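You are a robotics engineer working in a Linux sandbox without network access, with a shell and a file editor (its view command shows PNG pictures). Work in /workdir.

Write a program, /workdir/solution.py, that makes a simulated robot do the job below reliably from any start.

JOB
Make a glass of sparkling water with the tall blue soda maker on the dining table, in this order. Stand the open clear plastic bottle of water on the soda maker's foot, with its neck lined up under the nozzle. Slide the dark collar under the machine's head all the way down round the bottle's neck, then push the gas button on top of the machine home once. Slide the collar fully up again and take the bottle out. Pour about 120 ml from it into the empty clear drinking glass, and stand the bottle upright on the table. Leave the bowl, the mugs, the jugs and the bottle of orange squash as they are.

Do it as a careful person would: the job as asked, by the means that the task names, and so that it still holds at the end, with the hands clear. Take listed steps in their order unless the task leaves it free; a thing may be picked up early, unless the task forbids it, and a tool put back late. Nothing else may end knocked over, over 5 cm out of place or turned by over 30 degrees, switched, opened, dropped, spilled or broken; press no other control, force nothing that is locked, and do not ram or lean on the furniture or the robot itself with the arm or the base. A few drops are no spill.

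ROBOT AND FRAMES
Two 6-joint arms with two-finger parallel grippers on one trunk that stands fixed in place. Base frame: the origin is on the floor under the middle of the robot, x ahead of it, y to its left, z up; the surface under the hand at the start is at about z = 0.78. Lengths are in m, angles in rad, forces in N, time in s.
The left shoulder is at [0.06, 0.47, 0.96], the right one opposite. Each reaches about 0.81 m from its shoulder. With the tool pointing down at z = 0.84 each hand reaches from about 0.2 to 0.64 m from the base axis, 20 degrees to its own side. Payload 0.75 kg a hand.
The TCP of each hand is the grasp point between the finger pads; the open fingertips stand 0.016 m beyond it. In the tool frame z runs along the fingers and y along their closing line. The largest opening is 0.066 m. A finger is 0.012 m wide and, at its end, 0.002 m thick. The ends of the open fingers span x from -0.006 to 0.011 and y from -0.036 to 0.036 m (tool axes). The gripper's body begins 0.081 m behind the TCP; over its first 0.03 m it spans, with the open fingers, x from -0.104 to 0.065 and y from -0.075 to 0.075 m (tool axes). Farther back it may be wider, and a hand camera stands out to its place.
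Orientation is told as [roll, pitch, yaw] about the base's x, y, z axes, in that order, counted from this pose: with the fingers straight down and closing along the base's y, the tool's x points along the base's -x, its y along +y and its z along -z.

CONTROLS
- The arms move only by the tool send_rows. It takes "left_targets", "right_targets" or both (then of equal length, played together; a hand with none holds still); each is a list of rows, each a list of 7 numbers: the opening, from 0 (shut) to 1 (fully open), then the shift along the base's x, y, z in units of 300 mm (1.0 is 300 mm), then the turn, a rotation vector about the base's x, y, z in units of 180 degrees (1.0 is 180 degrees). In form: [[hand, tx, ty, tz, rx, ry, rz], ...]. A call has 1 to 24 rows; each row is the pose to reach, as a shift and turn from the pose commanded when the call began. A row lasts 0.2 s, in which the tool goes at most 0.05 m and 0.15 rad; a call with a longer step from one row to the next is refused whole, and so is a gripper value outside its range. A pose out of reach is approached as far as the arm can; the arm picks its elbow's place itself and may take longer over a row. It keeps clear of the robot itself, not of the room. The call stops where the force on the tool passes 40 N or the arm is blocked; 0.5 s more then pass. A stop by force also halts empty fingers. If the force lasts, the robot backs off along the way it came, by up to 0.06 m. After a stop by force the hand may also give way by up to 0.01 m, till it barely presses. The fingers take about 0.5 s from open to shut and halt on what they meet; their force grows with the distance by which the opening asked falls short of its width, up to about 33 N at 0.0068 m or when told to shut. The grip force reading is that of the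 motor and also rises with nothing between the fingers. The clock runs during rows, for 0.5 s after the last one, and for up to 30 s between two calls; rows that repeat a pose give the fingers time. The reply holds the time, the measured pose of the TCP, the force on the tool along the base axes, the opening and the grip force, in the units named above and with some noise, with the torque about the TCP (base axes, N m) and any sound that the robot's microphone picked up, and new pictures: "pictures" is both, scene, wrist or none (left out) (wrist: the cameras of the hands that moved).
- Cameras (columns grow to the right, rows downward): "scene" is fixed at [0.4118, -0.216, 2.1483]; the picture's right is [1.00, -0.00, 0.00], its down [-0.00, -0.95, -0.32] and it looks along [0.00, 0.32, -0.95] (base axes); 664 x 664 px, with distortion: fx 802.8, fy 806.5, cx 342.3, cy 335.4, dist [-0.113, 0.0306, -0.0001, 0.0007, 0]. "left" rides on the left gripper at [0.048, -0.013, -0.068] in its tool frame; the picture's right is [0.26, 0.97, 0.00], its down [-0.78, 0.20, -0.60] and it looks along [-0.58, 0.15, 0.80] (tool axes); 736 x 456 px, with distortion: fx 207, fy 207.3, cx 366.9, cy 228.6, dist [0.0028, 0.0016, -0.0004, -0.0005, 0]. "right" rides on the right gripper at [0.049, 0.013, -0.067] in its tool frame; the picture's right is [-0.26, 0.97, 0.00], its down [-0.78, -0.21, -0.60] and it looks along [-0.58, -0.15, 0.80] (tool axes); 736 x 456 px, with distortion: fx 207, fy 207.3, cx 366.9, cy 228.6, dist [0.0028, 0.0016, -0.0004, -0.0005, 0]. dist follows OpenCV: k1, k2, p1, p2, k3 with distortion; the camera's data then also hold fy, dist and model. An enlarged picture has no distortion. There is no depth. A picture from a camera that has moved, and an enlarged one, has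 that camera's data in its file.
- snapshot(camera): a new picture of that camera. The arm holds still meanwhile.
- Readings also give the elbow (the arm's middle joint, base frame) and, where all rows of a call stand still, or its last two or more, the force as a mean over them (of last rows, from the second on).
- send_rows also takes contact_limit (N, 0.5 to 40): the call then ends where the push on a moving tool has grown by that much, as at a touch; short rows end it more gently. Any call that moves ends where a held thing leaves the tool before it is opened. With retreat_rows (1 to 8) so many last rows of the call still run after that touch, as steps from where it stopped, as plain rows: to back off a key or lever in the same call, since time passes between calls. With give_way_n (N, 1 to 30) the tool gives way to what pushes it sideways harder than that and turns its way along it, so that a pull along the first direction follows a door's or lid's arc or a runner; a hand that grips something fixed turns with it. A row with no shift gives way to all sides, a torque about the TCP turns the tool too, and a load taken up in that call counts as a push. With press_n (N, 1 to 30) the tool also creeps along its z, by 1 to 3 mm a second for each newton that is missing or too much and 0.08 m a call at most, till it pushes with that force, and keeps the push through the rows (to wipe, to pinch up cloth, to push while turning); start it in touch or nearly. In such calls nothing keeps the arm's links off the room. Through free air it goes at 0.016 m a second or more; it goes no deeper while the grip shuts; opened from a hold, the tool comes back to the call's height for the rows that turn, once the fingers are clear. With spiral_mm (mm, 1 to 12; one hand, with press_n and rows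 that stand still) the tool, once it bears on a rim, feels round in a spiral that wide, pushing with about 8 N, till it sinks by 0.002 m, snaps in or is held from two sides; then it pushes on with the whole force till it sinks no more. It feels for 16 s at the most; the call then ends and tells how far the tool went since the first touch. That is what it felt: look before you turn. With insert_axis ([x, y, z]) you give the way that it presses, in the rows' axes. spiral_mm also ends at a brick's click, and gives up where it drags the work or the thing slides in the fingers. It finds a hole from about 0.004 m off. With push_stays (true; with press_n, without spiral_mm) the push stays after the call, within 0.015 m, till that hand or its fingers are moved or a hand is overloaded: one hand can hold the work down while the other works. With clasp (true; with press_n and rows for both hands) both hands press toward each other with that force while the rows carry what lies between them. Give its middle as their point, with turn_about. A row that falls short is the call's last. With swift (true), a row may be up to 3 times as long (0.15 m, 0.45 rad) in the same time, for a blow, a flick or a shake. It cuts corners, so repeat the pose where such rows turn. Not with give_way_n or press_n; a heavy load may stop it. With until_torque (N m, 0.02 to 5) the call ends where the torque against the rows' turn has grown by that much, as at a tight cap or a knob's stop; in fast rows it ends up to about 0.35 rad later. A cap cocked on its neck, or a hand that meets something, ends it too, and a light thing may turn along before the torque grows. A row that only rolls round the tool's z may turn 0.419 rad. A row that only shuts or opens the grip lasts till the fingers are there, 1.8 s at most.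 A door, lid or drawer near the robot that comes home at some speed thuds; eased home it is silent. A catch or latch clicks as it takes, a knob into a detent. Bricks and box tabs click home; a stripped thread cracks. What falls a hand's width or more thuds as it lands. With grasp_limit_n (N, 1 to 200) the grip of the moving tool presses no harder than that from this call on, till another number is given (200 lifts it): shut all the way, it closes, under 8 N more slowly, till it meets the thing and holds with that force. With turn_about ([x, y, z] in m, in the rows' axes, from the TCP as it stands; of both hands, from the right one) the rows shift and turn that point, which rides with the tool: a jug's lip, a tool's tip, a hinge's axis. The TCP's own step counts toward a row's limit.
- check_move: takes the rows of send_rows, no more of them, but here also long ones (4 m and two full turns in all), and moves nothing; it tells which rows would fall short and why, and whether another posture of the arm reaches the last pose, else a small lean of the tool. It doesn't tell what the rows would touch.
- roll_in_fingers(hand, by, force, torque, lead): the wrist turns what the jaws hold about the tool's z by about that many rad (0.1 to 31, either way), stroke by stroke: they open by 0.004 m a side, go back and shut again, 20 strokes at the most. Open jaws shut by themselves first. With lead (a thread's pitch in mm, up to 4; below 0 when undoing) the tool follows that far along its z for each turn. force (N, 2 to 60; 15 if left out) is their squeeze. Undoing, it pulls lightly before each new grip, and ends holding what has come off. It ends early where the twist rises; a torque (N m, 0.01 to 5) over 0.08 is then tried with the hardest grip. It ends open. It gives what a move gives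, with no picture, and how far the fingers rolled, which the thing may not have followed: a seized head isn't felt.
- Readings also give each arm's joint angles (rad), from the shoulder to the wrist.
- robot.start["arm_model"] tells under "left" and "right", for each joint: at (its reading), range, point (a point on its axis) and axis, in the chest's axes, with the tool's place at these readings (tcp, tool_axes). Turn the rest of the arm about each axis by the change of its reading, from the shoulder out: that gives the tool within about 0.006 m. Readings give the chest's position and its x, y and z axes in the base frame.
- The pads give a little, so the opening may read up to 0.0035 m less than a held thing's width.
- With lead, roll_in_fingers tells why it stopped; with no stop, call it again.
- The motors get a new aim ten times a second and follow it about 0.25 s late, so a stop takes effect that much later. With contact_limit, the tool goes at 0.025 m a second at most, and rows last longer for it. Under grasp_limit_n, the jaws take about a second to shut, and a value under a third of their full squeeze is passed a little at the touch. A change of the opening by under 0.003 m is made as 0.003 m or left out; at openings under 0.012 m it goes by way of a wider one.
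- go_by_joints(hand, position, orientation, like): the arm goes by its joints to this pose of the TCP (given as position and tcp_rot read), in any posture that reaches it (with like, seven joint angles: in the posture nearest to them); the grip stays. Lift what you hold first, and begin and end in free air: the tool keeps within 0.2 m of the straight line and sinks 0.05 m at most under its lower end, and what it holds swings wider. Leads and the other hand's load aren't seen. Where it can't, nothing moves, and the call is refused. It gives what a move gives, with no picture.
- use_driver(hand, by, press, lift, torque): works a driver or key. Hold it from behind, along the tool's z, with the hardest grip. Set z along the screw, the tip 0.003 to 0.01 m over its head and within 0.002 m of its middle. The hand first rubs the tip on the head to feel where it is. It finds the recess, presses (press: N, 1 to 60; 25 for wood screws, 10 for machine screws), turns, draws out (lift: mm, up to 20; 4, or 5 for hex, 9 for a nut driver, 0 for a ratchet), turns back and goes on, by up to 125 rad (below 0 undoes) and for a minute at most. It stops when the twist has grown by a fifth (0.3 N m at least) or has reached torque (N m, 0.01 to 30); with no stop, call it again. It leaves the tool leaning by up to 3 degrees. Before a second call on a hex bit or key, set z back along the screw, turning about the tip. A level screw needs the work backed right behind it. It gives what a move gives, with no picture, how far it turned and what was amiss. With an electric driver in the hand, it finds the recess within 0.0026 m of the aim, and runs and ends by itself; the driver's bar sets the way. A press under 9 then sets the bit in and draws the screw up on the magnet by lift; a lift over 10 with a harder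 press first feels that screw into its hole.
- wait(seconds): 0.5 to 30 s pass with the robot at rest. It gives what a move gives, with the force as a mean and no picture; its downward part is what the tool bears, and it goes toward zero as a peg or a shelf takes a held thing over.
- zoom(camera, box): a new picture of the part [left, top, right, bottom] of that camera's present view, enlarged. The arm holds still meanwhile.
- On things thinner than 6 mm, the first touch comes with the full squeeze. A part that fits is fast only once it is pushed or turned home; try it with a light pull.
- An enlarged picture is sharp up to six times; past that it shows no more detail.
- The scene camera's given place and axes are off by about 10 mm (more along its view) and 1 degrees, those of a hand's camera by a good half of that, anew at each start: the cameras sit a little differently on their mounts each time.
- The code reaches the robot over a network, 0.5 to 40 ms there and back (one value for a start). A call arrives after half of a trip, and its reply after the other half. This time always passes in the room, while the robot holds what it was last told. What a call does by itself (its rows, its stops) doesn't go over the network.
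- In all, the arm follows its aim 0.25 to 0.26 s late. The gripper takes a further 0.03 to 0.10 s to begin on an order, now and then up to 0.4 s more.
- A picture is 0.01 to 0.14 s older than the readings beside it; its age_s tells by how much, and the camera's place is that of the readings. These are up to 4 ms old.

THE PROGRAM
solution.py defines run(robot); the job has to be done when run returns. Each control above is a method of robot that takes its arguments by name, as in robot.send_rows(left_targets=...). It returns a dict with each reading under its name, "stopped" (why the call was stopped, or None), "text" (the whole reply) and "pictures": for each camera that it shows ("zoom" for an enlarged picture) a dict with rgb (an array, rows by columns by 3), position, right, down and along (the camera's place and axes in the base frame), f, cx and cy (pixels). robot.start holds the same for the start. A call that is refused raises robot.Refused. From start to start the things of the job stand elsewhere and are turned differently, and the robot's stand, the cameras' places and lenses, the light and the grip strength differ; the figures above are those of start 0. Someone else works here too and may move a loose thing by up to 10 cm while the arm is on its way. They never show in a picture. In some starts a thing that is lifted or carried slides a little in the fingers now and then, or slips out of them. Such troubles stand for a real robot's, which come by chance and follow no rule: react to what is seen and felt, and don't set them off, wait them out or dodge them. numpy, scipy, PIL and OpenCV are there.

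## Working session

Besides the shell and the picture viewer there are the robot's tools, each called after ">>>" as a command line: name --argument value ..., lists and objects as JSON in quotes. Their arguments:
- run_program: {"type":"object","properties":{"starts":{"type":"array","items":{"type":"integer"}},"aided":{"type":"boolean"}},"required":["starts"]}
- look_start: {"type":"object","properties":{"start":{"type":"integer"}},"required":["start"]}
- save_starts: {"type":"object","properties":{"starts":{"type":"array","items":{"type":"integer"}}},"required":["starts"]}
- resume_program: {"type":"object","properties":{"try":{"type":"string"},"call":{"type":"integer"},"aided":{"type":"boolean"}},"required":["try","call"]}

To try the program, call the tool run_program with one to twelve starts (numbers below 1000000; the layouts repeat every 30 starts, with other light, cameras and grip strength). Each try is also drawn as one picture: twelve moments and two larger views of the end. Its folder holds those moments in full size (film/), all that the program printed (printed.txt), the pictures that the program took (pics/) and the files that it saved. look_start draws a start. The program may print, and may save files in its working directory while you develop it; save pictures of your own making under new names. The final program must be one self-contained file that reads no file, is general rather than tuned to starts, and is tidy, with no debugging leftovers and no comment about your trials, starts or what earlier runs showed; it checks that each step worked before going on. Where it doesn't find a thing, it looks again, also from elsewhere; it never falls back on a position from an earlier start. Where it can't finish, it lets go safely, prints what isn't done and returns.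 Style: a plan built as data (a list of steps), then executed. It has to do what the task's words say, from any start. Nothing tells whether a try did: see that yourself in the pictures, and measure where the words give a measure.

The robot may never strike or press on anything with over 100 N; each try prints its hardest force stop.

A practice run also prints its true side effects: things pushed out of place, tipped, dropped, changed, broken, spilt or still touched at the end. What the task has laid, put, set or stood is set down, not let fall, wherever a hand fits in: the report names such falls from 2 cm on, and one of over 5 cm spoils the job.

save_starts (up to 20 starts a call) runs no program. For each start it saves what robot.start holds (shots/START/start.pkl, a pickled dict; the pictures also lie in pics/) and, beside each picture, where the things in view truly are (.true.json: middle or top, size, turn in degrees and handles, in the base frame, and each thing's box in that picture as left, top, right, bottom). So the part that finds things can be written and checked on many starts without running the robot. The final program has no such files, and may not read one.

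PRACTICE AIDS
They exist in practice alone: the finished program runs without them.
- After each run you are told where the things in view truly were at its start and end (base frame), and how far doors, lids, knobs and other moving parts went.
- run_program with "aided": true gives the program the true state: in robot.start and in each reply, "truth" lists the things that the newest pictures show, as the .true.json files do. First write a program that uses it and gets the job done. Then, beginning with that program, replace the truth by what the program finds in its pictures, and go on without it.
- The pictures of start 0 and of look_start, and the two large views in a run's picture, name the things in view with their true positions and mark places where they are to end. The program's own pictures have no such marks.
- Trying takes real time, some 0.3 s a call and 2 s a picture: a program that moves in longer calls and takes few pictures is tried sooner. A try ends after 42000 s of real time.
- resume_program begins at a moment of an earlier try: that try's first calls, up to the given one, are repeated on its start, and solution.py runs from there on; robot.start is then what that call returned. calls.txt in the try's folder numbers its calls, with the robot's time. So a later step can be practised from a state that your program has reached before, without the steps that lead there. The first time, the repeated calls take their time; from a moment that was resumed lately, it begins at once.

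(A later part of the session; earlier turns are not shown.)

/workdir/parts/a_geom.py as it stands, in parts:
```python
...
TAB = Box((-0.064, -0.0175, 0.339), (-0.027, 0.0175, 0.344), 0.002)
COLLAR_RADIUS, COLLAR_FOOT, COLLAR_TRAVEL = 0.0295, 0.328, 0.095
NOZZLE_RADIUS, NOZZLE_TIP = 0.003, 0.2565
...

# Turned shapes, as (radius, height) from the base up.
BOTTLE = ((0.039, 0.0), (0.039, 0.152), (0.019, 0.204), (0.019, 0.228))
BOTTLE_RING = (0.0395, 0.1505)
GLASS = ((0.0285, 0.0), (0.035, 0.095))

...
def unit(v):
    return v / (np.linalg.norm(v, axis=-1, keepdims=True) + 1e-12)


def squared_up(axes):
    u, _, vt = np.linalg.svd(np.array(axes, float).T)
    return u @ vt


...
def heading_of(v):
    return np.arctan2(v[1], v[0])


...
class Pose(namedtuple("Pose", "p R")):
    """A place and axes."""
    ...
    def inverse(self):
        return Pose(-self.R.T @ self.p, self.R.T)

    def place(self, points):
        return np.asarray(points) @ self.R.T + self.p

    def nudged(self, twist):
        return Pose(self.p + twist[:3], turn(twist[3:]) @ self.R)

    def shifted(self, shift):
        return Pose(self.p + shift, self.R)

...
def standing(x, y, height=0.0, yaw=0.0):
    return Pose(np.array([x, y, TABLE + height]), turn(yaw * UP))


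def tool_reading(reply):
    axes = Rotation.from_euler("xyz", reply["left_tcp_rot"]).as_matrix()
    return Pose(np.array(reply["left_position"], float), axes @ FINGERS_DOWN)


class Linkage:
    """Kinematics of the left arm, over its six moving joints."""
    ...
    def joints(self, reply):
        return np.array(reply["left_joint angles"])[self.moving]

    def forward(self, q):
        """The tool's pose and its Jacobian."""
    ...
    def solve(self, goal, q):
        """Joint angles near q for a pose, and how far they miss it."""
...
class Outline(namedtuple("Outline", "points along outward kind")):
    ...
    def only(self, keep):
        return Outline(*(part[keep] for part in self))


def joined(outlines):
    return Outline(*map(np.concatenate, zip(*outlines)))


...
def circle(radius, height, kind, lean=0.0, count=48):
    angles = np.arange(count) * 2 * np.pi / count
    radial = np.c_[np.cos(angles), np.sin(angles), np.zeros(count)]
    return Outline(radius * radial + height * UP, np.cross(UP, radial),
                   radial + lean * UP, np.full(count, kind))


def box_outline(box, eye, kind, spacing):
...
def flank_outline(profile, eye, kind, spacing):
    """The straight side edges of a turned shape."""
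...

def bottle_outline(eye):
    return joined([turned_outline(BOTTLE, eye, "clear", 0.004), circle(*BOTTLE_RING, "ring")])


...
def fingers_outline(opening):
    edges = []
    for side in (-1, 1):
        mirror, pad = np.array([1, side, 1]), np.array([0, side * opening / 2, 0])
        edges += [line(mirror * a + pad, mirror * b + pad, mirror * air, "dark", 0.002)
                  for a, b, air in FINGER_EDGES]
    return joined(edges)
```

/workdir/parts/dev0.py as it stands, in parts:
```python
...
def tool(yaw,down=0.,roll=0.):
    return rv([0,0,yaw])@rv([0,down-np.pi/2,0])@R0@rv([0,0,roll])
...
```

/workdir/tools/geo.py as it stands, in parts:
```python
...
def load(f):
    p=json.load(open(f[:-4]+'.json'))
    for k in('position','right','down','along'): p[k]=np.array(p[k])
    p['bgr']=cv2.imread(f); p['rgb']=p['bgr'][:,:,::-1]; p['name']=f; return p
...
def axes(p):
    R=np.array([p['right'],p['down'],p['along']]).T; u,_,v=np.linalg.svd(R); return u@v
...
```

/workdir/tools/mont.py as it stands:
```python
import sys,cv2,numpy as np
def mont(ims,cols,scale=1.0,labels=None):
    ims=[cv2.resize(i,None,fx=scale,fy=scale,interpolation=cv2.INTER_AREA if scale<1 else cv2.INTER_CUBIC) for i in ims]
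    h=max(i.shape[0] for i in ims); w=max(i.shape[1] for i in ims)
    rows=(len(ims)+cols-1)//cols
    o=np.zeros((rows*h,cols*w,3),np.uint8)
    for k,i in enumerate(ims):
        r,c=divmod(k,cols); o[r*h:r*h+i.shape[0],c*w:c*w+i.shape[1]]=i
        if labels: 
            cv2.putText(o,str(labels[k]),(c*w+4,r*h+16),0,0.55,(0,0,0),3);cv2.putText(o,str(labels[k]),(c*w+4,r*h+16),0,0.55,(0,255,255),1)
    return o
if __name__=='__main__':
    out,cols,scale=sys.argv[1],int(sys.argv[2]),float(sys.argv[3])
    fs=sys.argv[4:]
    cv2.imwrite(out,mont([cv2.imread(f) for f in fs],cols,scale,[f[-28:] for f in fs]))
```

```bash
cd /workdir; python3 - <<'E'
s=open('parts/a_geom.py').read()
s=s.replace('''# Turned shapes, as (radius, height) from the base up.
BOTTLE = ((0.039, 0.0), (0.039, 0.152), (0.019, 0.204), (0.019, 0.228))
BOTTLE_RING = (0.0395, 0.1505)
''','''# Turned shapes, as (radius, height) from the base up. The bottle's origin is
# the point in its neck that the fingers close on.
NECK = 0.214
BOTTLE = ((0.039, -NECK), (0.039, 0.152 - NECK), (0.019, 0.204 - NECK), (0.019, 0.228 - NECK))
BOTTLE_RING = (0.0395, 0.1505 - NECK)
''')
s=s.replace('''def bottle_outline(eye):''','''def collar_outline(eye):
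    nozzle = ((NOZZLE_RADIUS, NOZZLE_TIP), (NOZZLE_RADIUS, COLLAR_FOOT - 0.02))
    tab = box_outline(TAB, eye, "dark", 0.002)
    return joined([tab.only(tab.points[:, 0] < -COLLAR_RADIUS - 0.003),
                   flank_outline(nozzle, eye, "any", 0.005)])


def bottle_outline(eye):''')
open('parts/a_geom.py','w').write(s)
E
cat > parts/b_vision.py <<'E'


OUTLINES = {"machine": machine_outline, "collar": collar_outline,
            "bottle": bottle_outline, "glass": glass_outline}


# ---------------------------------------------------------------- pictures

def blueness(rgb):
    return np.clip((rgb[..., 2] - rgb[..., 0]) / (rgb[..., 2] + rgb[..., 0] + 20), -0.1, 0.2)


def edge_strength(kind, inner, middle, outer):
    """How much three colours across a place look like an edge; 1 is plain."""
    if kind in ("blue", "pale", "any"):
        contrast = np.linalg.norm(inner - outer, axis=-1) / 25
        bluer = (blueness(inner) - blueness(outer)) / 0.05
        return contrast * np.clip({"blue": bluer, "pale": -bluer, "any": 1}[kind], -1, 1)
    if kind == "dark":
        return (outer - inner).mean(-1) / 25 * np.clip((170 - inner.mean(-1)) / 30, 0, 1)
    inner, middle, outer = inner[..., 0], middle[..., 0], outer[..., 0]
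    if kind in ("ring", "rim"):
        inner, outer = middle, np.minimum(inner, outer)
    plain = {"clear": 0.10, "faint": 0.04, "ring": 0.12, "rim": 0.04}[kind]
    return 2 * (outer - inner) / (outer + inner + 30) / plain


class View:
    """A picture, with the arm's readings if the hand's camera took it."""

    def __init__(self, picture, reading=None):
        self.picture, self.reading = picture, reading
        self.told = Pose(np.array(picture["position"], float),
                         squared_up([picture["right"], picture["down"], picture["along"]]))
        self.rgb = np.asarray(picture["rgb"], np.float32)
        self.size = np.array(self.rgb.shape[1::-1])
        self.blurred = {}

    def project(self, seen):
        """Pixels of points that are given in the camera's axes."""
        pic = self.picture
        depth = np.maximum(seen[..., 2], 1e-3)
        x, y = seen[..., 0] / depth, seen[..., 1] / depth
        if "dist" in pic:
            k1, k2, p1, p2, k3 = pic["dist"]
            r2 = np.minimum(x * x + y * y, 1.5 * ((self.size / 2 / pic["f"]) ** 2).sum())
            bulge = 1 + r2 * (k1 + r2 * (k2 + r2 * k3))
            x, y = (x * bulge + 2 * p1 * x * y + p2 * (r2 + 2 * x * x),
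                    y * bulge + 2 * p2 * x * y + p1 * (r2 + 2 * y * y))
        return np.stack([pic["cx"] + pic["f"] * x, pic["cy"] + pic.get("fy", pic["f"]) * y], -1)

    def shows(self, pixels):
        return np.all((pixels > 2) & (pixels < self.size - 3), axis=-1)

    def colours(self, pixels, blur=0.6):
        if blur not in self.blurred:
            self.blurred[blur] = cv2.GaussianBlur(self.rgb, (0, 0), blur)
        grid = np.clip(pixels, -9, 9999).astype(np.float32)
        return cv2.remap(self.blurred[blur], grid, None, cv2.INTER_LINEAR, borderMode=cv2.BORDER_REPLICATE)

    def lay(self, outline, relative):
        """The part of an outline in view, its pixels, outward normals and line widths."""
        seen = relative.place(outline.points)
        keep = (seen[:, 2] > 0.015) & self.shows(self.project(seen))
        outline, seen = outline.only(keep), seen[keep]
        pixels = self.project(seen)
        run = self.project(seen + 1e-4 * outline.along @ relative.R.T) - pixels
        away = self.project(seen + 1e-4 * outline.outward @ relative.R.T) - pixels
        normals = unit(run[:, ::-1] * (1, -1))
        normals *= np.where((normals * away).sum(1) < 0, -1, 1)[:, None]
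        thin = np.isin(outline.kind, ("ring", "rim"))
        reach = np.where(thin, 1.5 + 0.001 * self.picture["f"] / seen[:, 2], 1.0)
        return outline, pixels, normals, reach

    def strengths(self, kinds, pixels, normals, reach, blur=0.6):
        """Edge strengths for each outline point (rows) at its trial pixels (columns)."""
        tap = (normals * np.maximum(reach, 1.5 * blur)[:, None])[:, None]
        found = np.zeros(pixels.shape[:2])
        for kind in np.unique(kinds):
            rows = kinds == kind
            found[rows] = edge_strength(kind, *(self.colours(pixels[rows] + side * tap[rows], blur)
                                                for side in (-1, 0, 1)))
        return found * self.shows(pixels)

    def support(self, kinds, pixels, normals, reach, blur):
        return np.clip(self.strengths(kinds, pixels, normals, reach, blur), -0.5, 1).mean(0)

    def nearest_edges(self, kinds, pixels, normals, reach, window):
        """Distance of each point's edge along its normal, and its strength."""
        steps = np.arange(-window - 0.5, window + 0.6, 0.5)
        found = self.strengths(kinds, pixels[:, None] + normals[:, None] * steps[:, None], normals, reach)
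        before, peak, after = found[:, :-2], found[:, 1:-1], found[:, 2:]
        steps = steps[1:-1]
        merit = np.clip(peak, 0, 1.5) * ((peak >= before) & (peak > after))
        best = np.arange(len(found)), (merit * np.exp(-0.7 * (steps / window) ** 2)).argmax(1)
        bend = np.minimum(before[best] - 2 * peak[best] + after[best], -1e-6)
        offset = steps[best[1]] + np.clip(0.25 * (before[best] - after[best]) / bend, -0.25, 0.25)
        return offset, np.minimum(merit[best], 1)


Reading = namedtuple("Reading", "tool jacobian opening")


# ---------------------------------------------------------------- the filter

class Belief:
    """Where everything is, as six corrections to each of a few frames."""

    FRAMES = ("scene", "mount", "joints", "machine", "collar", "bottle", "glass")

    def __init__(self):
        self.slot = {name: np.arange(6) + 6 * i for i, name in enumerate(self.FRAMES)}
        self.x = np.zeros(6 * len(self.FRAMES))
        self.P = np.eye(len(self.x))
        self.home, self.parent = {}, {}
        origin = Pose(np.zeros(3), np.eye(3))
        self.put("scene", origin, [0.012] * 3 + [0.015] * 3)
        self.put("mount", origin, [0.005] * 3 + [0.006] * 3)
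        self.put("joints", origin, [0.03] * 6)
        self.put("collar", origin, [1e-4] * 6, "machine")

    def put(self, name, pose, doubt, parent=None):
        """Starts a frame afresh; its parent is the room, the hand or the machine."""
        slot = self.slot[name]
        self.home[name], self.parent[name] = pose, parent
        self.x[slot] = self.P[slot] = self.P[:, slot] = 0
        self.P[slot, slot] = np.square(doubt)

    def stand(self, name, pose, doubt):
        self.put(name, pose, [doubt, doubt, 3e-4, 1e-3, 1e-3, 0.1 if name == "machine" else 1e-3])

    def loosen(self, name, doubt):
        self.P[self.slot[name], self.slot[name]] += np.square(doubt)

    def pose(self, name, reading=None, x=None):
        x = self.x if x is None else x
        if name in ("hand", "fingers"):
            return reading.tool.nudged(reading.jacobian @ x[self.slot["joints"]])
        local = self.home[name].nudged(x[self.slot[name]])
        return self.pose(self.parent[name], reading, x) @ local if self.parent[name] else local

    def camera(self, view, x=None):
        x = self.x if x is None else x
        if view.reading is None:
            return view.told.nudged(x[self.slot["scene"]])
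        mount = (view.reading.tool.inverse() @ view.told).nudged(x[self.slot["mount"]])
        return self.pose("hand", view.reading, x) @ mount

    def relative(self, view, name, x=None):
        return self.camera(view, x).inverse() @ self.pose(name, view.reading, x)

    def lay(self, view, name, x=None):
        relative = self.relative(view, name, x)
        if name == "fingers":
            return view.lay(fingers_outline(view.reading.opening), relative)
        return view.lay(OUTLINES[name](relative.inverse().p), relative)

    def slopes(self, view, name, points, x):
        """How the pixels of a thing's points move with each state."""
        frames = {"scene"} if view.reading is None else {"mount", "joints"}
        frames |= {name, self.parent.get(name)}
        pixels = view.project(self.relative(view, name, x).place(points))
        slopes = np.zeros((len(points), 2, len(x)))
        for i in np.concatenate([self.slot[frame] for frame in frames & set(self.FRAMES)]):
            moved = x.copy()
            moved[i] += 1e-6
            slopes[..., i] = (view.project(self.relative(view, name, moved).place(points)) - pixels) / 1e-6
        return slopes

    def snap(self, view, name, x):
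        """Tries the likeliest ways in which a thing may be off in the picture."""
        outline, pixels, normals, reach = self.lay(view, name, x)
        if len(pixels) < 12:
            return x
        root = np.linalg.cholesky(self.P)
        slopes = self.slopes(view, name, outline.points, x) @ root
        _, sizes, modes = np.linalg.svd(slopes.reshape(-1, len(x)), full_matrices=False)
        sizes, modes = sizes[:3] / np.sqrt(len(pixels)), modes[:3]
        step = max(1.5, sizes[0] / 6)
        counts = np.minimum(3 * sizes / step, (18, 18, 3)).astype(int)
        trials = np.stack(np.meshgrid(*(np.arange(-n, n + 1) * step / size
                                        for n, size in zip(counts, sizes))), -1).reshape(-1, 3)
        few = slice(None, None, 1 + len(pixels) // 120)
        moved = pixels[few, None] + np.swapaxes(slopes[few] @ modes.T @ trials.T, 1, 2)
        support = view.support(outline.kind[few], moved, normals[few], reach[few], round(0.6 * step))
        return x + root @ modes.T @ trials[(support - 0.004 * (trials ** 2).sum(1)).argmax()]

    def fit(self, view, names, x=None, windows=(7, 5, 3, 2, 2)):
        """Fits outlines to edges: the new states, their covariance, the share of each that fits."""
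        x = self.x if x is None else x
        prior, shares = np.linalg.inv(self.P), {}
        for window in windows:
            rows, offsets, trust = [], [], []
            for name in names:
                outline, pixels, normals, reach = self.lay(view, name, x)
                offset, strength = view.nearest_edges(outline.kind, pixels, normals, reach, window)
                shares[name] = ((strength > 0.4) & (np.abs(offset) < 1.3)).sum() / max(len(pixels), 20)
                rows.append(np.einsum("nij,ni->nj", self.slopes(view, name, outline.points, x), normals))
                offsets.append(offset)
                trust.append(strength * (strength > 0.25))
            rows, offsets, trust = map(np.concatenate, (rows, offsets, trust))
            step = np.zeros(len(x))
            for scale in window * np.array([1.0, 0.5, 0.3, 0.3]):
                weights = trust / (1 + ((offsets - rows @ step) / scale) ** 2) / 1.5 ** 2
                information = prior + rows.T @ (rows * weights[:, None])
                step = np.linalg.solve(information, rows.T @ (weights * offsets) + prior @ (self.x - x))
            x = x + step
        covariance = np.linalg.inv(information)
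        return x, (covariance + covariance.T) / 2, shares

    def observe(self, view, name, needed):
        """Takes in what a picture tells of a thing, if enough of its outline is there."""
        fits = [self.fit(view, [name], x) for x in (self.x, self.snap(view, name, self.x))]
        x, covariance, shares = max(fits, key=lambda fit: fit[2][name])
        if shares[name] >= needed:
            self.x, self.P = x, covariance
        return shares[name]

    def sweep(self, view, name, low, high, height=0.0, yaw=0.0, step=0.003, blur=1):
        """Tries a thing all over a part of the table: (support, pose), best first."""
        camera, tile, found = self.camera(view).inverse(), 0.06, []
        span = np.arange(-tile / 2, tile / 2, step)
        shifts = np.stack(np.meshgrid(span, span, [0.0]), -1).reshape(-1, 3)
        for x in np.arange(low[0] + tile / 2, high[0] + tile / 2, tile):
            for y in np.arange(low[1] + tile / 2, high[1] + tile / 2, tile):
                pose = standing(x, y, height, yaw)
                relative = camera @ pose
                whole = OUTLINES[name](relative.inverse().p)
                outline, _, normals, reach = view.lay(whole.only(slice(None, None, 2)), relative)
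                if len(reach) >= len(whole.kind) / 5:
                    pixels = view.project(relative.place(outline.points)[:, None] + shifts @ camera.R.T)
                    support = view.support(outline.kind, pixels, normals, reach, blur)
                    found.append((support.max(), pose.shifted(shifts[support.argmax()])))
        return sorted(found, key=lambda entry: -entry[0])
E
cat > tools/t_scene.py <<'E'
import sys,json,pickle,time
exec(open('/workdir/parts/a_geom.py').read()+open('/workdir/parts/b_vision.py').read())
for s in range(int(sys.argv[1]),int(sys.argv[2])):
    r=pickle.load(open(f'/workdir/shots/{s}/start.pkl','rb')); T={t['name']:t for t in json.load(open(f'/workdir/shots/{s}/pics/000_scene.true.json'))['things']}
    B=Belief(); K=Linkage(r); t0=time.time()
    rd=Reading(tool_reading(r),K.forward(K.joints(r))[1],r['left_opening'])
    v=View(r['pictures']['left'],rd); sh=B.observe(v,'fingers',.3); o=f'{s} fing {sh:.2f} {(B.x[6:9]*1000).round(1)}'
    v=View(r['pictures']['scene'])
    c=B.sweep(v,'machine',(.42,-.3),(.8,.6),step=.01,blur=3); B.stand('machine',c[0][1],.03); sh=B.observe(v,'machine',.3)
    m=B.pose('machine'); e=m.p-T["soda maker's seat"]['top']; o+=f' mach {c[0][0]:.2f} {sh:.2f} {(e[:2]*1000).round(0)} yaw {np.degrees(heading_of(m.R[:,0])):.1f}'
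    for n,tn,h in(('bottle','soda bottle',NECK),('glass','juice glass',0)):
        c=B.sweep(v,n,(.27,-.35),(.65,.62),h); nx=next(k for k in c if np.linalg.norm(k[1].p-c[0][1].p)>.05)
        B.stand(n,c[0][1],.005); sh=B.observe(v,n,.3)
        tr=np.array(T[tn]['centre'])[:2] if tn in T else np.nan
        rel=m.R.T@(B.pose(n).p-m.p)
        o+=f' | {n} {c[0][0]:.2f} next {nx[0]:.2f}{nx[1].p[:2].round(2)} sh {sh:.2f} err {((B.pose(n).p[:2]-tr-e[:2])*1000).round(0)}'
    print(o,round(time.time()-t0,1),flush=True)
E
(python3 tools/t_scene.py 0 20 > /tmp/a.txt 2>&1 &  python3 tools/t_scene.py 20 40 > /tmp/b.txt 2>&1; wait; cat /tmp/a.txt /tmp/b.txt)
```

```text
0 fing 0.74 [ 3.1  1.3 -4.3] mach 0.99 0.76 [11. 16.] yaw 0.0 | bottle 0.62 next 0.55[ 0.67 -0.09] sh 0.78 err [-1.  1.] | glass 0.71 next 0.71[0.53 0.47] sh 0.44 err [ 131. -263.] 1.9
1 fing 0.99 [ 3.7 -1.2 -6.6] mach 0.91 0.74 [-4.  5.] yaw 0.3 | bottle 0.59 next 0.54[ 0.67 -0.07] sh 0.76 err [-1.  0.] | glass 0.75 next 0.69[ 0.65 -0.15] sh 0.68 err [ 235. -151.] 1.6
2 fing 1.00 [ 1.3 -3.4 -1.9] mach 0.98 0.78 [-1. -5.] yaw 0.2 | bottle 0.53 next 0.48[ 0.67 -0.09] sh 0.74 err [-1.  0.] | glass 0.71 next 0.66[ 0.68 -0.07] sh 0.49 err [ 316. -111.] 1.6
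3 fing 0.92 [3.1 3.9 1.9] mach 0.96 0.76 [1. 3.] yaw 0.2 | bottle 0.58 next 0.56[ 0.68 -0.07] sh 0.75 err [-1. -1.] | glass 0.67 next 0.66[0.66 0.19] sh 0.89 err [-2. -1.] 1.3
4 fing 0.64 [-5.   1.8  5.3] mach 0.97 0.73 [ 0. -8.] yaw 0.6 | bottle 0.56 next 0.49[0.66 0.15] sh 0.70 err [-0. -4.] | glass 0.80 next 0.71[0.63 0.15] sh 0.88 err [-2. -3.] 1.8
5 fing 0.72 [3.  4.6 6.7] mach 1.00 0.75 [ 8. -6.] yaw 1.2 | bottle 0.57 next 0.46[0.65 0.16] sh 0.75 err [-3. -6.] | glass 0.82 next 0.69[0.66 0.23] sh 0.92 err [-5. -6.] 1.6
6 fing 0.99 [ 1.9 -8.  -9.4] mach 0.90 0.75 [12. -2.] yaw -0.4 | bottle 0.53 next 0.47[ 0.68 -0.08] sh 0.72 err [-7. -4.] | glass 0.83 next 0.70[0.68 0.18] sh 0.96 err [-4. -2.] 1.5
7 fing 0.97 [ 4.6  0.5 -8.3] mach 0.96 0.79 [-0.  9.] yaw 1.0 | bottle 0.59 next 0.57[ 0.67 -0.09] sh 0.76 err [ 4. -4.] | glass 0.68 next 0.68[ 0.66 -0.15] sh 0.40 err [ 323. -270.] 1.6
8 fing 0.99 [ 4.9 -6.2  6. ] mach 0.99 0.77 [-5. -6.] yaw 0.8 | bottle 0.60 next 0.54[ 0.69 -0.08] sh 0.74 err [0. 0.] | glass 0.67 next 0.67[0.65 0.18] sh 0.89 err [ 145. -448.] 1.7
9 fing 1.00 [ 2.   2.8 -5.5] mach 0.96 0.98 [15. 12.] yaw 0.5 | bottle 0.58 next 0.57[ 0.67 -0.09] sh 0.76 err [ 0. -2.] | glass 0.74 next 0.70[0.64 0.34] sh 0.61 err [ 282. -193.] 1.9
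10 fing 0.98 [-2.7 -0.9 13.1] mach 0.89 0.72 [-8. -8.] yaw 0.7 | bottle 0.55 next 0.54[ 0.66 -0.09] sh 0.74 err [ 2. -5.] | glass 0.79 next 0.71[0.64 0.17] sh 0.91 err [-4. -5.] 1.5
11 fing 1.00 [-2.3  2.8  7.8] mach 0.81 0.65 [  3. -16.] yaw -1.5 | bottle 0.54 next 0.52[ 0.67 -0.1 ] sh 0.70 err [-9. -0.] | glass 0.73 next 0.68[0.67 0.16] sh 0.92 err [2. 2.] 1.5
12 fing 0.98 [ 0.3 -0.7 -2.3] mach 0.98 0.86 [11. -6.] yaw 0.4 | bottle 0.56 next 0.55[ 0.69 -0.03] sh 0.75 err [-0. -2.] | glass 0.69 next 0.68[0.42 0.39] sh 0.45 err [ 243. -155.] 1.4
13 fing 1.00 [ 1.4  4.7 -0.4] mach 0.98 0.82 [-11.   5.] yaw 0.8 | bottle 0.53 next 0.50[0.68 0.18] sh 0.76 err [ 1. -3.] | glass 0.75 next 0.70[ 0.69 -0.06] sh 0.95 err [-3. -2.] 1.4
14 fing 1.00 [  3.2   0.1 -10. ] mach 0.96 0.83 [-5. -3.] yaw 0.3 | bottle 0.50 next 0.50[ 0.38 -0.  ] sh 0.30 err [273. 160.] | glass 0.88 next 0.75[0.62 0.15] sh 0.97 err [-5. -4.] 1.5
15 fing 0.99 [ 4.3 -6.1 -0.4] mach 0.95 0.96 [ 1. -0.] yaw 0.9 | bottle 0.62 next 0.60[0.65 0.25] sh 0.78 err [ 0. -3.] | glass 0.68 next 0.67[0.46 0.66] sh 0.50 err [ 276. -115.] 1.5
16 fing 0.64 [-7.7  2.4  6.4] mach 0.97 0.86 [-18.   4.] yaw 0.6 | bottle 0.64 next 0.43[0.54 0.26] sh 0.73 err [ 6. -3.] | glass 0.71 next 0.70[ 0.42 -0.04] sh 0.66 err [ 272. -395.] 1.5
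17 fing 0.98 [-6.9 -1.3 -7.2] mach 0.93 0.95 [-4.  5.] yaw 0.8 | bottle 0.60 next 0.58[0.37 0.05] sh 0.45 err [276. 230.] | glass 0.95 next 0.75[0.66 0.3 ] sh 0.97 err [ 1. -2.] 1.7
18 fing 0.99 [4.2 3.8 3.7] mach 0.98 0.95 [-7. 14.] yaw 0.9 | bottle 0.60 next 0.60[ 0.45 -0.05] sh 0.49 err [213. -44.] | glass 0.72 next 0.71[ 0.65 -0.15] sh 0.78 err [-4. -7.] 1.5
19 fing 0.70 [-3.7 -5.3  1.3] mach 0.99 0.92 [7. 7.] yaw 1.4 | bottle 0.57 next 0.54[ 0.38 -0.1 ] sh 0.35 err [296.   4.] | glass 0.73 next 0.72[0.68 0.2 ] sh 0.80 err [-4. -3.] 1.3
20 fing 0.99 [1.1 1.8 3.8] mach 1.00 0.77 [-20. -12.] yaw 0.4 | bottle 0.53 next 0.47[0.31 0.63] sh 0.71 err [-3.  2.] | glass 0.89 next 0.70[0.63 0.22] sh 0.94 err [-2.  2.] 1.9
21 fing 0.97 [-2.8  2.8 -0.5] mach 0.93 0.91 [-2.  9.] yaw 1.1 | bottle 0.60 next 0.57[ 0.67 -0.16] sh 0.44 err [ 102. -158.] | glass 0.76 next 0.73[0.67 0.2 ] sh 0.73 err [  14. -334.] 1.7
22 fing 1.00 [ 0.5  0.8 -9.1] mach 0.93 0.77 [  5. -12.] yaw 0.0 | bottle 0.55 next 0.48[ 0.68 -0.09] sh 0.76 err [-2. -2.] | glass 0.76 next 0.69[0.67 0.17] sh 0.93 err [-2. -0.] 1.7
23 fing 0.69 [-2.6 -9.  -0.4] mach 0.71 0.74 [ 5. 17.] yaw 1.2 | bottle 0.52 next 0.47[0.34 0.62] sh 0.76 err [ 1. -6.] | glass 0.73 next 0.70[0.63 0.23] sh 0.44 err [ 218. -107.] 2.0
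24 fing 1.00 [-3.5  1.4 -5.9] mach 0.93 0.80 [-2. 14.] yaw 0.8 | bottle 0.66 next 0.56[ 0.68 -0.07] sh 0.77 err [ 5. -3.] | glass 0.74 next 0.69[0.41 0.04] sh 0.68 err [-1.  1.] 1.7
25 fing 1.00 [ 4.5  5.1 -8.4] mach 0.93 0.76 [8. 2.] yaw 0.1 | bottle 0.54 next 0.50[0.65 0.19] sh 0.73 err [2. 2.] | glass 0.84 next 0.71[0.62 0.17] sh 0.93 err [3. 2.] 1.9
26 fing 0.99 [ 2.4  1.2 -0.8] mach 0.99 0.86 [-7.  4.] yaw 0.7 | bottle 0.53 next 0.49[ 0.64 -0.15] sh 0.70 err [-5. -3.] | glass 0.86 next 0.71[0.65 0.19] sh 0.93 err [-9. -1.] 1.6
27 fing 0.95 [ 2.3  4.8 -5. ] mach 0.93 0.82 [ 2. -3.] yaw 0.4 | bottle 0.58 next 0.49[0.35 0.6 ] sh 0.78 err [0. 0.] | glass 0.79 next 0.74[0.67 0.23] sh 0.93 err [ 1. -1.] 1.6
28 fing 0.99 [ 5.2  0.  -1.3] mach 0.96 0.77 [-4. 13.] yaw 0.1 | bottle 0.57 next 0.57[ 0.68 -0.06] sh 0.76 err [-0. -1.] | glass 0.67 next 0.64[0.44 0.36] sh 0.76 err [  75. -331.] 1.6
29 fing 0.65 [-1.8 -3.8  4.4] mach 0.94 0.95 [11. -1.] yaw 0.0 | bottle 0.67 next 0.61[ 0.66 -0.1 ] sh 0.81 err [-4. -2.] | glass 0.71 next 0.70[ 0.66 -0.17] sh 0.68 err [ 120. -193.] 1.7
30 fing 1.00 [ 5.  -4.2 -0.2] mach 0.90 0.83 [-0.  6.] yaw 0.8 | bottle 0.51 next 0.51[0.29 0.63] sh 0.69 err [-1. -1.] | glass 0.83 next 0.73[0.61 0.17] sh 0.93 err [-5.  3.] 1.3
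31 fing 1.00 [ 2.8  1.3 -9.8] mach 0.99 0.86 [-9. -4.] yaw -0.0 | bottle 0.51 next 0.48[0.62 0.15] sh 0.71 err [-2. -8.] | glass 0.80 next 0.72[0.62 0.15] sh 0.93 err [-2. -7.] 1.4
32 fing 1.00 [ 9.   1.6 -2.5] mach 0.93 0.82 [14. 20.] yaw 1.6 | bottle 0.66 next 0.62[0.68 0.23] sh 0.82 err [ 0. -7.] | glass 0.85 next 0.70[0.66 0.21] sh 0.97 err [-6. -7.] 1.8
33 fing 0.83 [-3.4 -5.2 -0.9] mach 1.00 0.92 [ 2. 11.] yaw 0.1 | bottle 0.59 next 0.56[ 0.66 -0.09] sh 0.76 err [-2. -0.] | glass 0.73 next 0.69[0.38 0.36] sh 0.57 err [ 289. -159.] 1.4
34 fing 0.99 [-3.3  2.6  5.3] mach 0.84 0.85 [-10.   1.] yaw -0.4 | bottle 0.71 next 0.56[0.61 0.17] sh 0.85 err [-5. -0.] | glass 0.81 next 0.77[0.64 0.19] sh 0.75 err [-1. -4.] 1.3
35 fing 0.99 [ 1.8  1.6 -1.3] mach 0.89 0.80 [-2.  0.] yaw 0.1 | bottle 0.62 next 0.57[0.41 0.09] sh 0.41 err [-86. 521.] | glass 0.81 next 0.70[0.66 0.23] sh 0.91 err [2. 3.] 1.8
36 fing 0.99 [-9.5  3.1  0.2] mach 0.98 0.78 [1. 5.] yaw -0.0 | bottle 0.60 next 0.46[ 0.68 -0.19] sh 0.77 err [-2. -2.] | glass 0.67 next 0.59[0.66 0.18] sh 0.70 err [ 273. -405.] 1.3
37 fing 0.55 [-1.8 -0.5 -3. ] mach 0.94 0.84 [-1. 17.] yaw 1.1 | bottle 0.58 next 0.57[ 0.39 -0.08] sh 0.55 err [264.  -8.] | glass 0.72 next 0.70[0.62 0.16] sh 0.62 err [ 340. -268.] 1.7
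38 fing 1.00 [ 5.4 -0.4  2.1] mach 0.95 0.76 [11.  7.] yaw -0.6 | bottle 0.57 next 0.56[ 0.69 -0.07] sh 0.75 err [-4.  2.] | glass 0.71 next 0.67[ 0.67 -0.15] sh 0.45 err [ 323. -268.] 1.8
39 fing 1.00 [ 0.5 -1.1 -2.3] mach 0.95 0.84 [-8. -5.] yaw 1.2 | bottle 0.67 next 0.52[0.63 0.2 ] sh 0.84 err [ 2. -0.] | glass 0.88 next 0.73[ 0.68 -0.07] sh 0.93 err [-3. -1.] 1.2
```

```bash
cd /workdir; cat > tools/viz.py <<'E'
import cv2,numpy as np,sys
sys.path.insert(0,'/workdir/tools')
from mont import mont
def overlay(B,v,names,sc=1,x=None,upright=False,crop=False):
    im=cv2.resize(v.picture['rgb'][:,:,::-1],None,fx=sc,fy=sc,interpolation=cv2.INTER_CUBIC); allp=[]
    for n in names:
        o,p,nn,reach=B.lay(v,n,x)
        if not len(p): continue
        off,st=v.nearest_edges(o.kind,p,nn,reach,2); allp.append(p)
        for u,a,b in zip(p,off,st):
            cv2.circle(im,tuple((((u+.5)*sc-.5)*16).astype(int).tolist()),18,(0,255,0) if b>.4 and abs(a)<1.3 else (0,0,255),-1,cv2.LINE_AA,4)
    if crop and allp:
        p=np.vstack(allp)*sc; c=(p.min(0)+p.max(0))/2; im=cv2.getRectSubPix(im,crop,tuple(c))
    if upright and v.told.R[2,1]>.3 and v.reading is not None: im=im[::-1,::-1]
    return np.ascontiguousarray(im)
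def show(ims,cols,sc=1,lab=None): cv2.imwrite('/workdir/view/a.png',mont(ims,cols,sc,lab))
E
cat > tools/t_f.py <<'E'
import sys,json,pickle,time
exec(open('/workdir/parts/a_geom.py').read()+open('/workdir/parts/b_vision.py').read())
from viz import *
ims=[]
for s in (0,4,5,16,19,23,29,37,33):
    r=pickle.load(open(f'/workdir/shots/{s}/start.pkl','rb'))
    B=Belief(); K=Linkage(r)
    rd=Reading(tool_reading(r),K.forward(K.joints(r))[1],r['left_opening'])
    v=View(r['pictures']['left'],rd); sh=B.observe(v,'fingers',.3); ims.append(overlay(B,v,['fingers'],1.4,crop=(600,300)))
show(ims,3)
E
python3 tools/t_f.py
```

```text
(no output)
```

View /workdir/view/a.png

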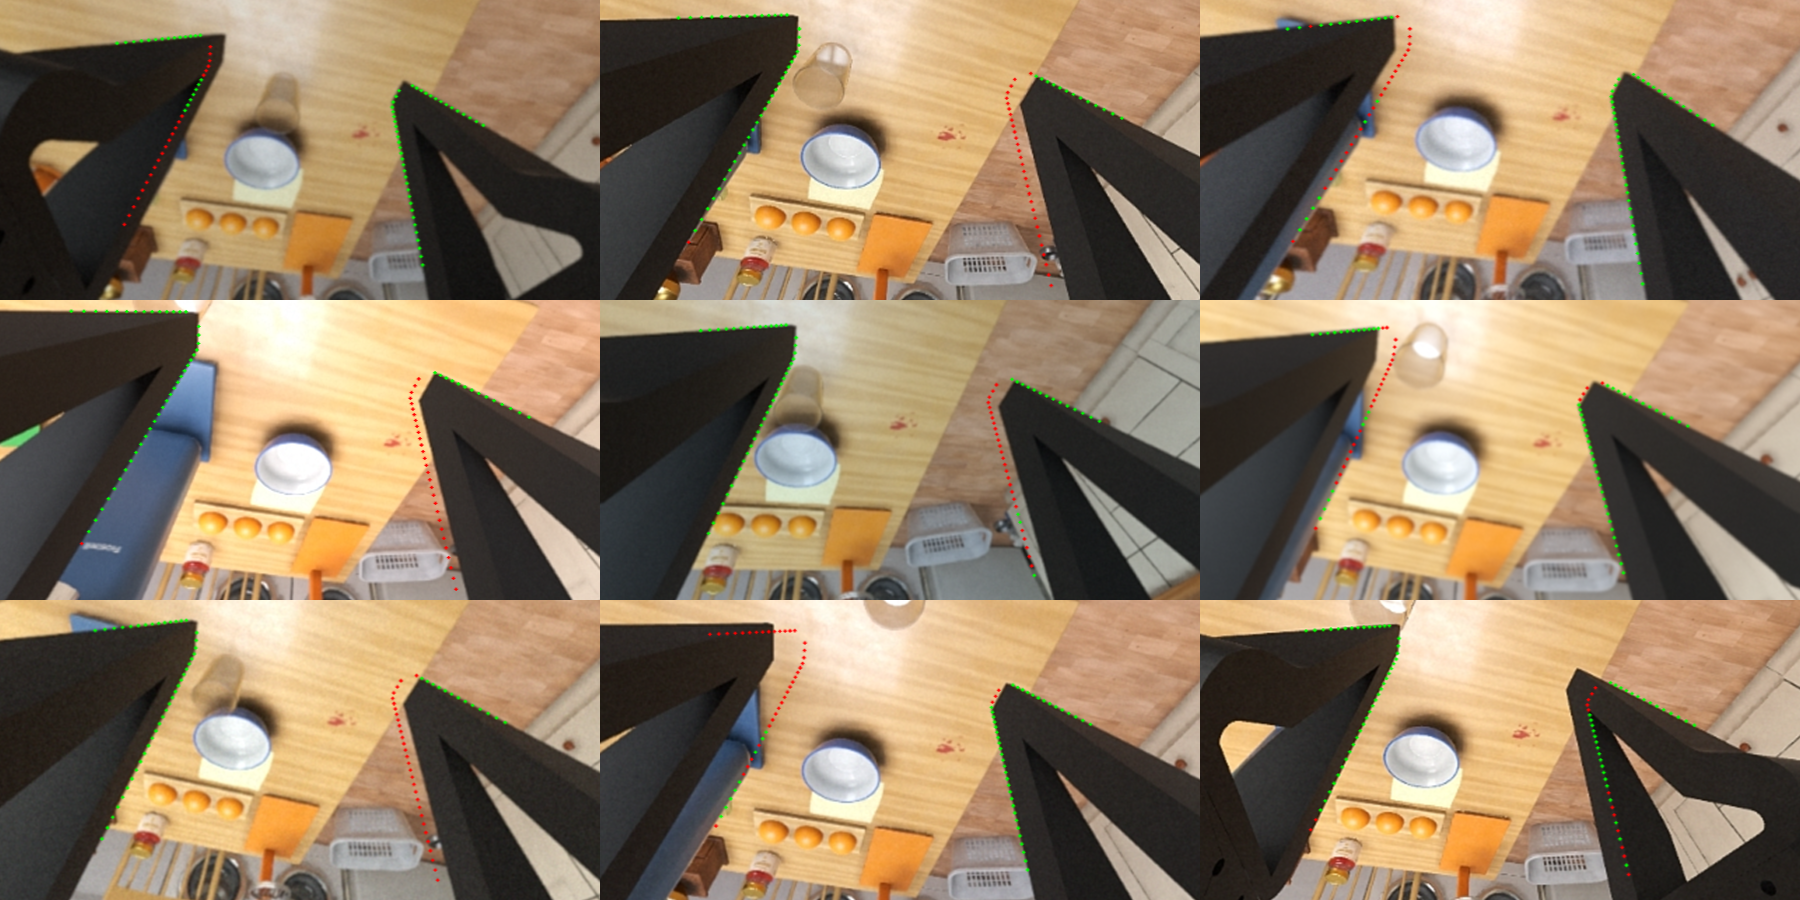

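```bash
cd /workdir; python3 - <<'E'
s=open('parts/b_vision.py').read()
old=s[s.index("        sizes, modes = sizes[:3]"):s.index("        trials = np.stack(np.meshgrid(*(np")]
s=s.replace(old,'''        sizes, modes, step = sizes[:4] / np.sqrt(len(pixels)), modes[:4], 1.5
        while np.prod(2 * (3 * sizes / step).astype(int) + 1) > 15000:
            step *= 1.1
        counts = (3 * sizes / step).astype(int)
''')
s=s.replace("zip(counts, sizes))), -1).reshape(-1, 3)","zip(counts, sizes))), -1).reshape(-1, 4)")
s=s.replace('''        return (outer - inner).mean(-1) / 25 * np.clip((170 - inner.mean(-1)) / 30, 0, 1)
''','''        inner, outer = inner.mean(-1), outer.mean(-1)
        return (outer - inner) / 25 * np.clip((170 - inner) / 30, 0, 1) * np.clip((outer - 30) / 30, 0, 1)
''')
s=s.replace('''        return np.clip(self.strengths(kinds, pixels, normals, reach, blur), -0.5, 1).mean(0)
''','''        """How well an outline is borne out at each trial place. Glass makes no strong edges."""
        found = self.strengths(kinds, pixels, normals, reach, blur)
        opaque = np.isin(kinds, ("faint", "rim"))[:, None] & (np.abs(found) > 7)
        return np.where(opaque, -0.5, np.clip(found, -0.5, 1)).mean(0)
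''')
s=s.replace('''        keep = (seen[:, 2] > 0.015) & self.shows(self.project(seen))
''','''        keep = (seen[:, 2] > 0.015) & self.shows(self.project(seen))
        keep &= (outline.kind != "ring") | (seen[:, 2] < 0.0015 * self.picture["f"])
''')
s=s.replace("step=0.003, blur=1)","step=0.002, blur=0.6)")
open('parts/b_vision.py','w').write(s)
E
(python3 tools/t_scene.py 0 20 > /tmp/a.txt 2>&1 &  python3 tools/t_scene.py 20 40 > /tmp/b.txt 2>&1; wait; cat /tmp/a.txt /tmp/b.txt | sed 's/ mach.*| bottle/ b/')
```

```text
0 fing 1.00 [  5.1  -1.8 -11.1] b 0.83 next 0.55[ 0.68 -0.09] sh 0.90 err [-1. -1.] | glass 0.66 next 0.65[0.37 0.  ] sh 0.42 err [ 139. -257.] 2.3
1 fing 0.99 [ 3.7 -1.2 -6.6] b 0.79 next 0.74[ 0.67 -0.07] sh 0.88 err [-0. -3.] | glass 0.78 next 0.72[0.67 0.2 ] sh 0.91 err [-1. -2.] 2.2
2 fing 1.00 [ 1.3 -3.4 -2. ] b 0.78 next 0.58[ 0.67 -0.1 ] sh 0.86 err [-1. -1.] | glass 0.74 next 0.61[0.65 0.22] sh 0.91 err [-1. -1.] 2.2
3 fing 0.92 [3.1 3.9 1.9] b 0.82 next 0.76[ 0.69 -0.07] sh 0.88 err [-1. -0.] | glass 0.68 next 0.62[ 0.67 -0.07] sh 0.91 err [-1. -1.] 2.3
4 fing 0.97 [-7.1  0.3 12.1] b 0.83 next 0.63[ 0.68 -0.1 ] sh 0.89 err [-0. -1.] | glass 0.83 next 0.62[ 0.66 -0.08] sh 0.88 err [-3. -0.] 2.1
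5 fing 0.99 [ 1.2  6.9 12. ] b 0.82 next 0.60[0.32 0.62] sh 0.88 err [-1. -4.] | glass 0.81 next 0.61[0.66 0.22] sh 0.92 err [-3. -4.] 2.1
6 fing 0.99 [ 1.9 -8.  -9.4] b 0.57 next 0.48[0.67 0.17] sh 0.72 err [-6. -5.] | glass 0.90 next 0.64[0.66 0.18] sh 0.96 err [-3. -2.] 2.3
7 fing 0.97 [ 4.6  0.5 -8.3] b 0.83 next 0.81[ 0.67 -0.09] sh 0.90 err [ 3. -6.] | glass 0.66 next 0.54[ 0.62 -0.13] sh 0.47 err [ 318. -272.] 2.0
8 fing 0.99 [ 4.9 -6.2  6.1] b 0.86 next 0.80[ 0.67 -0.09] sh 0.90 err [ 0. -4.] | glass 0.59 next 0.59[0.33 0.44] sh 0.88 err [ 135. -449.] 2.6
9 fing 1.00 [ 2.   2.8 -5.5] b 0.84 next 0.78[ 0.66 -0.09] sh 0.91 err [ 0. -3.] | glass 0.72 next 0.70[0.41 0.4 ] sh 0.63 err [ 282. -195.] 2.2
10 fing 0.98 [-2.7 -0.9 13.1] b 0.86 next 0.78[ 0.66 -0.08] sh 0.89 err [ 4. -3.] | glass 0.78 next 0.66[0.66 0.19] sh 0.93 err [-1. -4.] 2.3
11 fing 1.00 [-2.3  2.8  7.8] b 0.73 next 0.71[ 0.67 -0.1 ] sh 0.83 err [-11.  -1.] | glass 0.70 next 0.62[0.66 0.17] sh 0.93 err [1. 2.] 2.3
12 fing 0.97 [ 0.3 -0.7 -2.3] b 0.80 next 0.46[0.68 0.22] sh 0.85 err [ 0. -2.] | glass 0.78 next 0.69[0.67 0.24] sh 0.91 err [-2. -2.] 2.0
13 fing 1.00 [ 1.4  4.7 -0.3] b 0.77 next 0.62[ 0.64 -0.14] sh 0.90 err [-1. -6.] | glass 0.84 next 0.62[0.63 0.2 ] sh 0.95 err [-5. -6.] 2.1
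14 fing 1.00 [  3.2   0.1 -10. ] b 0.77 next 0.62[ 0.67 -0.08] sh 0.84 err [-2. -4.] | glass 0.94 next 0.63[ 0.65 -0.08] sh 0.97 err [-2. -3.] 1.9
15 fing 0.98 [ 4.3 -6.1 -0.4] b 0.94 next 0.77[0.66 0.25] sh 0.93 err [ 0. -2.] | glass 0.66 next 0.59[ 0.64 -0.13] sh 0.54 err [ 284. -114.] 2.4
16 fing 0.99 [-8.9  1.4 10.6] b 0.91 next 0.58[ 0.65 -0.04] sh 0.91 err [ 2. -3.] | glass 0.67 next 0.61[0.39 0.32] sh 0.69 err [  24. -369.] 1.8
17 fing 0.98 [-6.8 -1.3 -7.2] b 0.86 next 0.74[0.64 0.28] sh 0.91 err [ 1. -2.] | glass 0.94 next 0.73[0.66 0.29] sh 0.97 err [-2. -2.] 2.4
18 fing 0.99 [4.2 3.8 3.7] b 0.86 next 0.82[ 0.65 -0.09] sh 0.92 err [ 2. -3.] | glass 0.68 next 0.66[0.65 0.21] sh 0.79 err [-3. -4.] 2.1
19 fing 1.00 [-5.9 -6.5  7.2] b 0.78 next 0.77[ 0.66 -0.09] sh 0.88 err [ 5. -6.] | glass 0.70 next 0.69[0.68 0.2 ] sh 0.82 err [-3. -3.] 1.9
20 fing 0.99 [1.1 1.8 3.8] b 0.75 next 0.58[0.31 0.63] sh 0.81 err [-6. -2.] | glass 0.92 next 0.62[0.61 0.18] sh 0.94 err [-4. -2.] 2.4
21 fing 0.97 [-2.8  2.8 -0.5] b 0.73 next 0.73[ 0.67 -0.16] sh 0.79 err [ 2. -1.] | glass 0.73 next 0.72[0.53 0.04] sh 0.63 err [-3. -1.] 2.4
22 fing 1.00 [ 0.5  0.8 -9.1] b 0.60 next 0.43[ 0.68 -0.09] sh 0.76 err [-1. -3.] | glass 0.84 next 0.60[0.67 0.17] sh 0.93 err [-0. -2.] 2.1
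23 fing 0.98 [-4.6 -4.9  7.2] b 0.74 next 0.61[0.66 0.25] sh 0.88 err [ 1. -6.] | glass 0.66 next 0.62[0.45 0.43] sh 0.59 err [ 174. -189.] 2.0
24 fing 1.00 [-3.5  1.4 -5.9] b 0.92 next 0.77[ 0.68 -0.07] sh 0.93 err [ 1. -2.] | glass 0.72 next 0.67[0.4  0.04] sh 0.68 err [-5.  1.] 2.3
25 fing 1.00 [ 4.5  5.1 -8.5] b 0.78 next 0.65[ 0.68 -0.11] sh 0.87 err [-3. -4.] | glass 0.88 next 0.62[0.67 0.16] sh 0.93 err [-3. -5.] 2.4
26 fing 0.99 [ 2.4  1.2 -0.8] b 0.81 next 0.65[ 0.66 -0.07] sh 0.87 err [ 0. -4.] | glass 0.79 next 0.65[0.66 0.19] sh 0.93 err [-4. -2.] 2.2
27 fing 0.95 [ 2.3  4.8 -5. ] b 0.86 next 0.60[0.35 0.6 ] sh 0.91 err [1. 0.] | glass 0.83 next 0.62[0.67 0.2 ] sh 0.93 err [ 1. -1.] 2.7
28 fing 0.99 [ 5.2  0.  -1.3] b 0.87 next 0.72[ 0.68 -0.07] sh 0.90 err [-1. -1.] | glass 0.67 next 0.55[0.66 0.21] sh 0.88 err [-1. -1.] 2.1
29 fing 1.00 [-4.1 -4.9 10.3] b 0.90 next 0.80[ 0.66 -0.1 ] sh 0.94 err [-2. -1.] | glass 0.67 next 0.65[ 0.65 -0.09] sh 0.62 err [ 123. -201.] 2.3
30 fing 1.00 [ 5.  -4.2 -0.2] b 0.74 next 0.64[ 0.69 -0.09] sh 0.83 err [ 0. -3.] | glass 0.80 next 0.64[ 0.66 -0.07] sh 0.93 err [-3.  0.] 2.4
31 fing 1.00 [ 2.8  1.3 -9.8] b 0.79 next 0.65[ 0.67 -0.11] sh 0.87 err [-1. -5.] | glass 0.77 next 0.64[0.66 0.18] sh 0.93 err [-0. -5.] 2.2
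32 fing 1.00 [ 9.   1.6 -2.5] b 0.92 next 0.75[0.68 0.22] sh 0.93 err [ 3. -4.] | glass 0.93 next 0.68[0.67 0.22] sh 0.97 err [-4. -4.] 2.5
33 fing 1.00 [  1.5  -2.9 -14.7] b 0.85 next 0.75[ 0.66 -0.09] sh 0.90 err [-2. -0.] | glass 0.72 next 0.70[0.67 0.2 ] sh 0.83 err [-0.  0.] 2.2
34 fing 0.99 [-3.3  2.6  5.3] b 0.97 next 0.67[0.62 0.17] sh 0.99 err [-5.  2.] | glass 0.75 next 0.72[0.64 0.19] sh 0.76 err [-4.  0.] 2.1
35 fing 0.99 [ 1.8  1.6 -1.3] b 0.85 next 0.78[0.33 0.63] sh 0.90 err [ 0. -0.] | glass 0.73 next 0.63[0.66 0.23] sh 0.91 err [-0. -0.] 2.5
36 fing 0.99 [-9.5  3.1  0.2] b 0.66 next 0.47[0.55 0.18] sh 0.76 err [-1. -2.] | glass 0.69 next 0.50[0.66 0.18] sh 0.90 err [-0. -0.] 2.1
37 fing 0.99 [-6.4  4.3  8.9] b 0.84 next 0.79[ 0.66 -0.08] sh 0.89 err [ 3. -4.] | glass 0.72 next 0.60[0.62 0.17] sh 0.62 err [ 334. -263.] 2.1
38 fing 0.99 [ 5.4 -0.4  2.1] b 0.87 next 0.71[ 0.67 -0.09] sh 0.91 err [-3.  1.] | glass 0.66 next 0.64[ 0.67 -0.08] sh 0.47 err [ 328. -269.] 2.5
39 fing 1.00 [ 0.5 -1.1 -2.3] b 0.95 next 0.62[0.63 0.19] sh 0.98 err [ 3. -2.] | glass 0.88 next 0.64[0.61 0.17] sh 0.93 err [-4. -3.] 1.8
```

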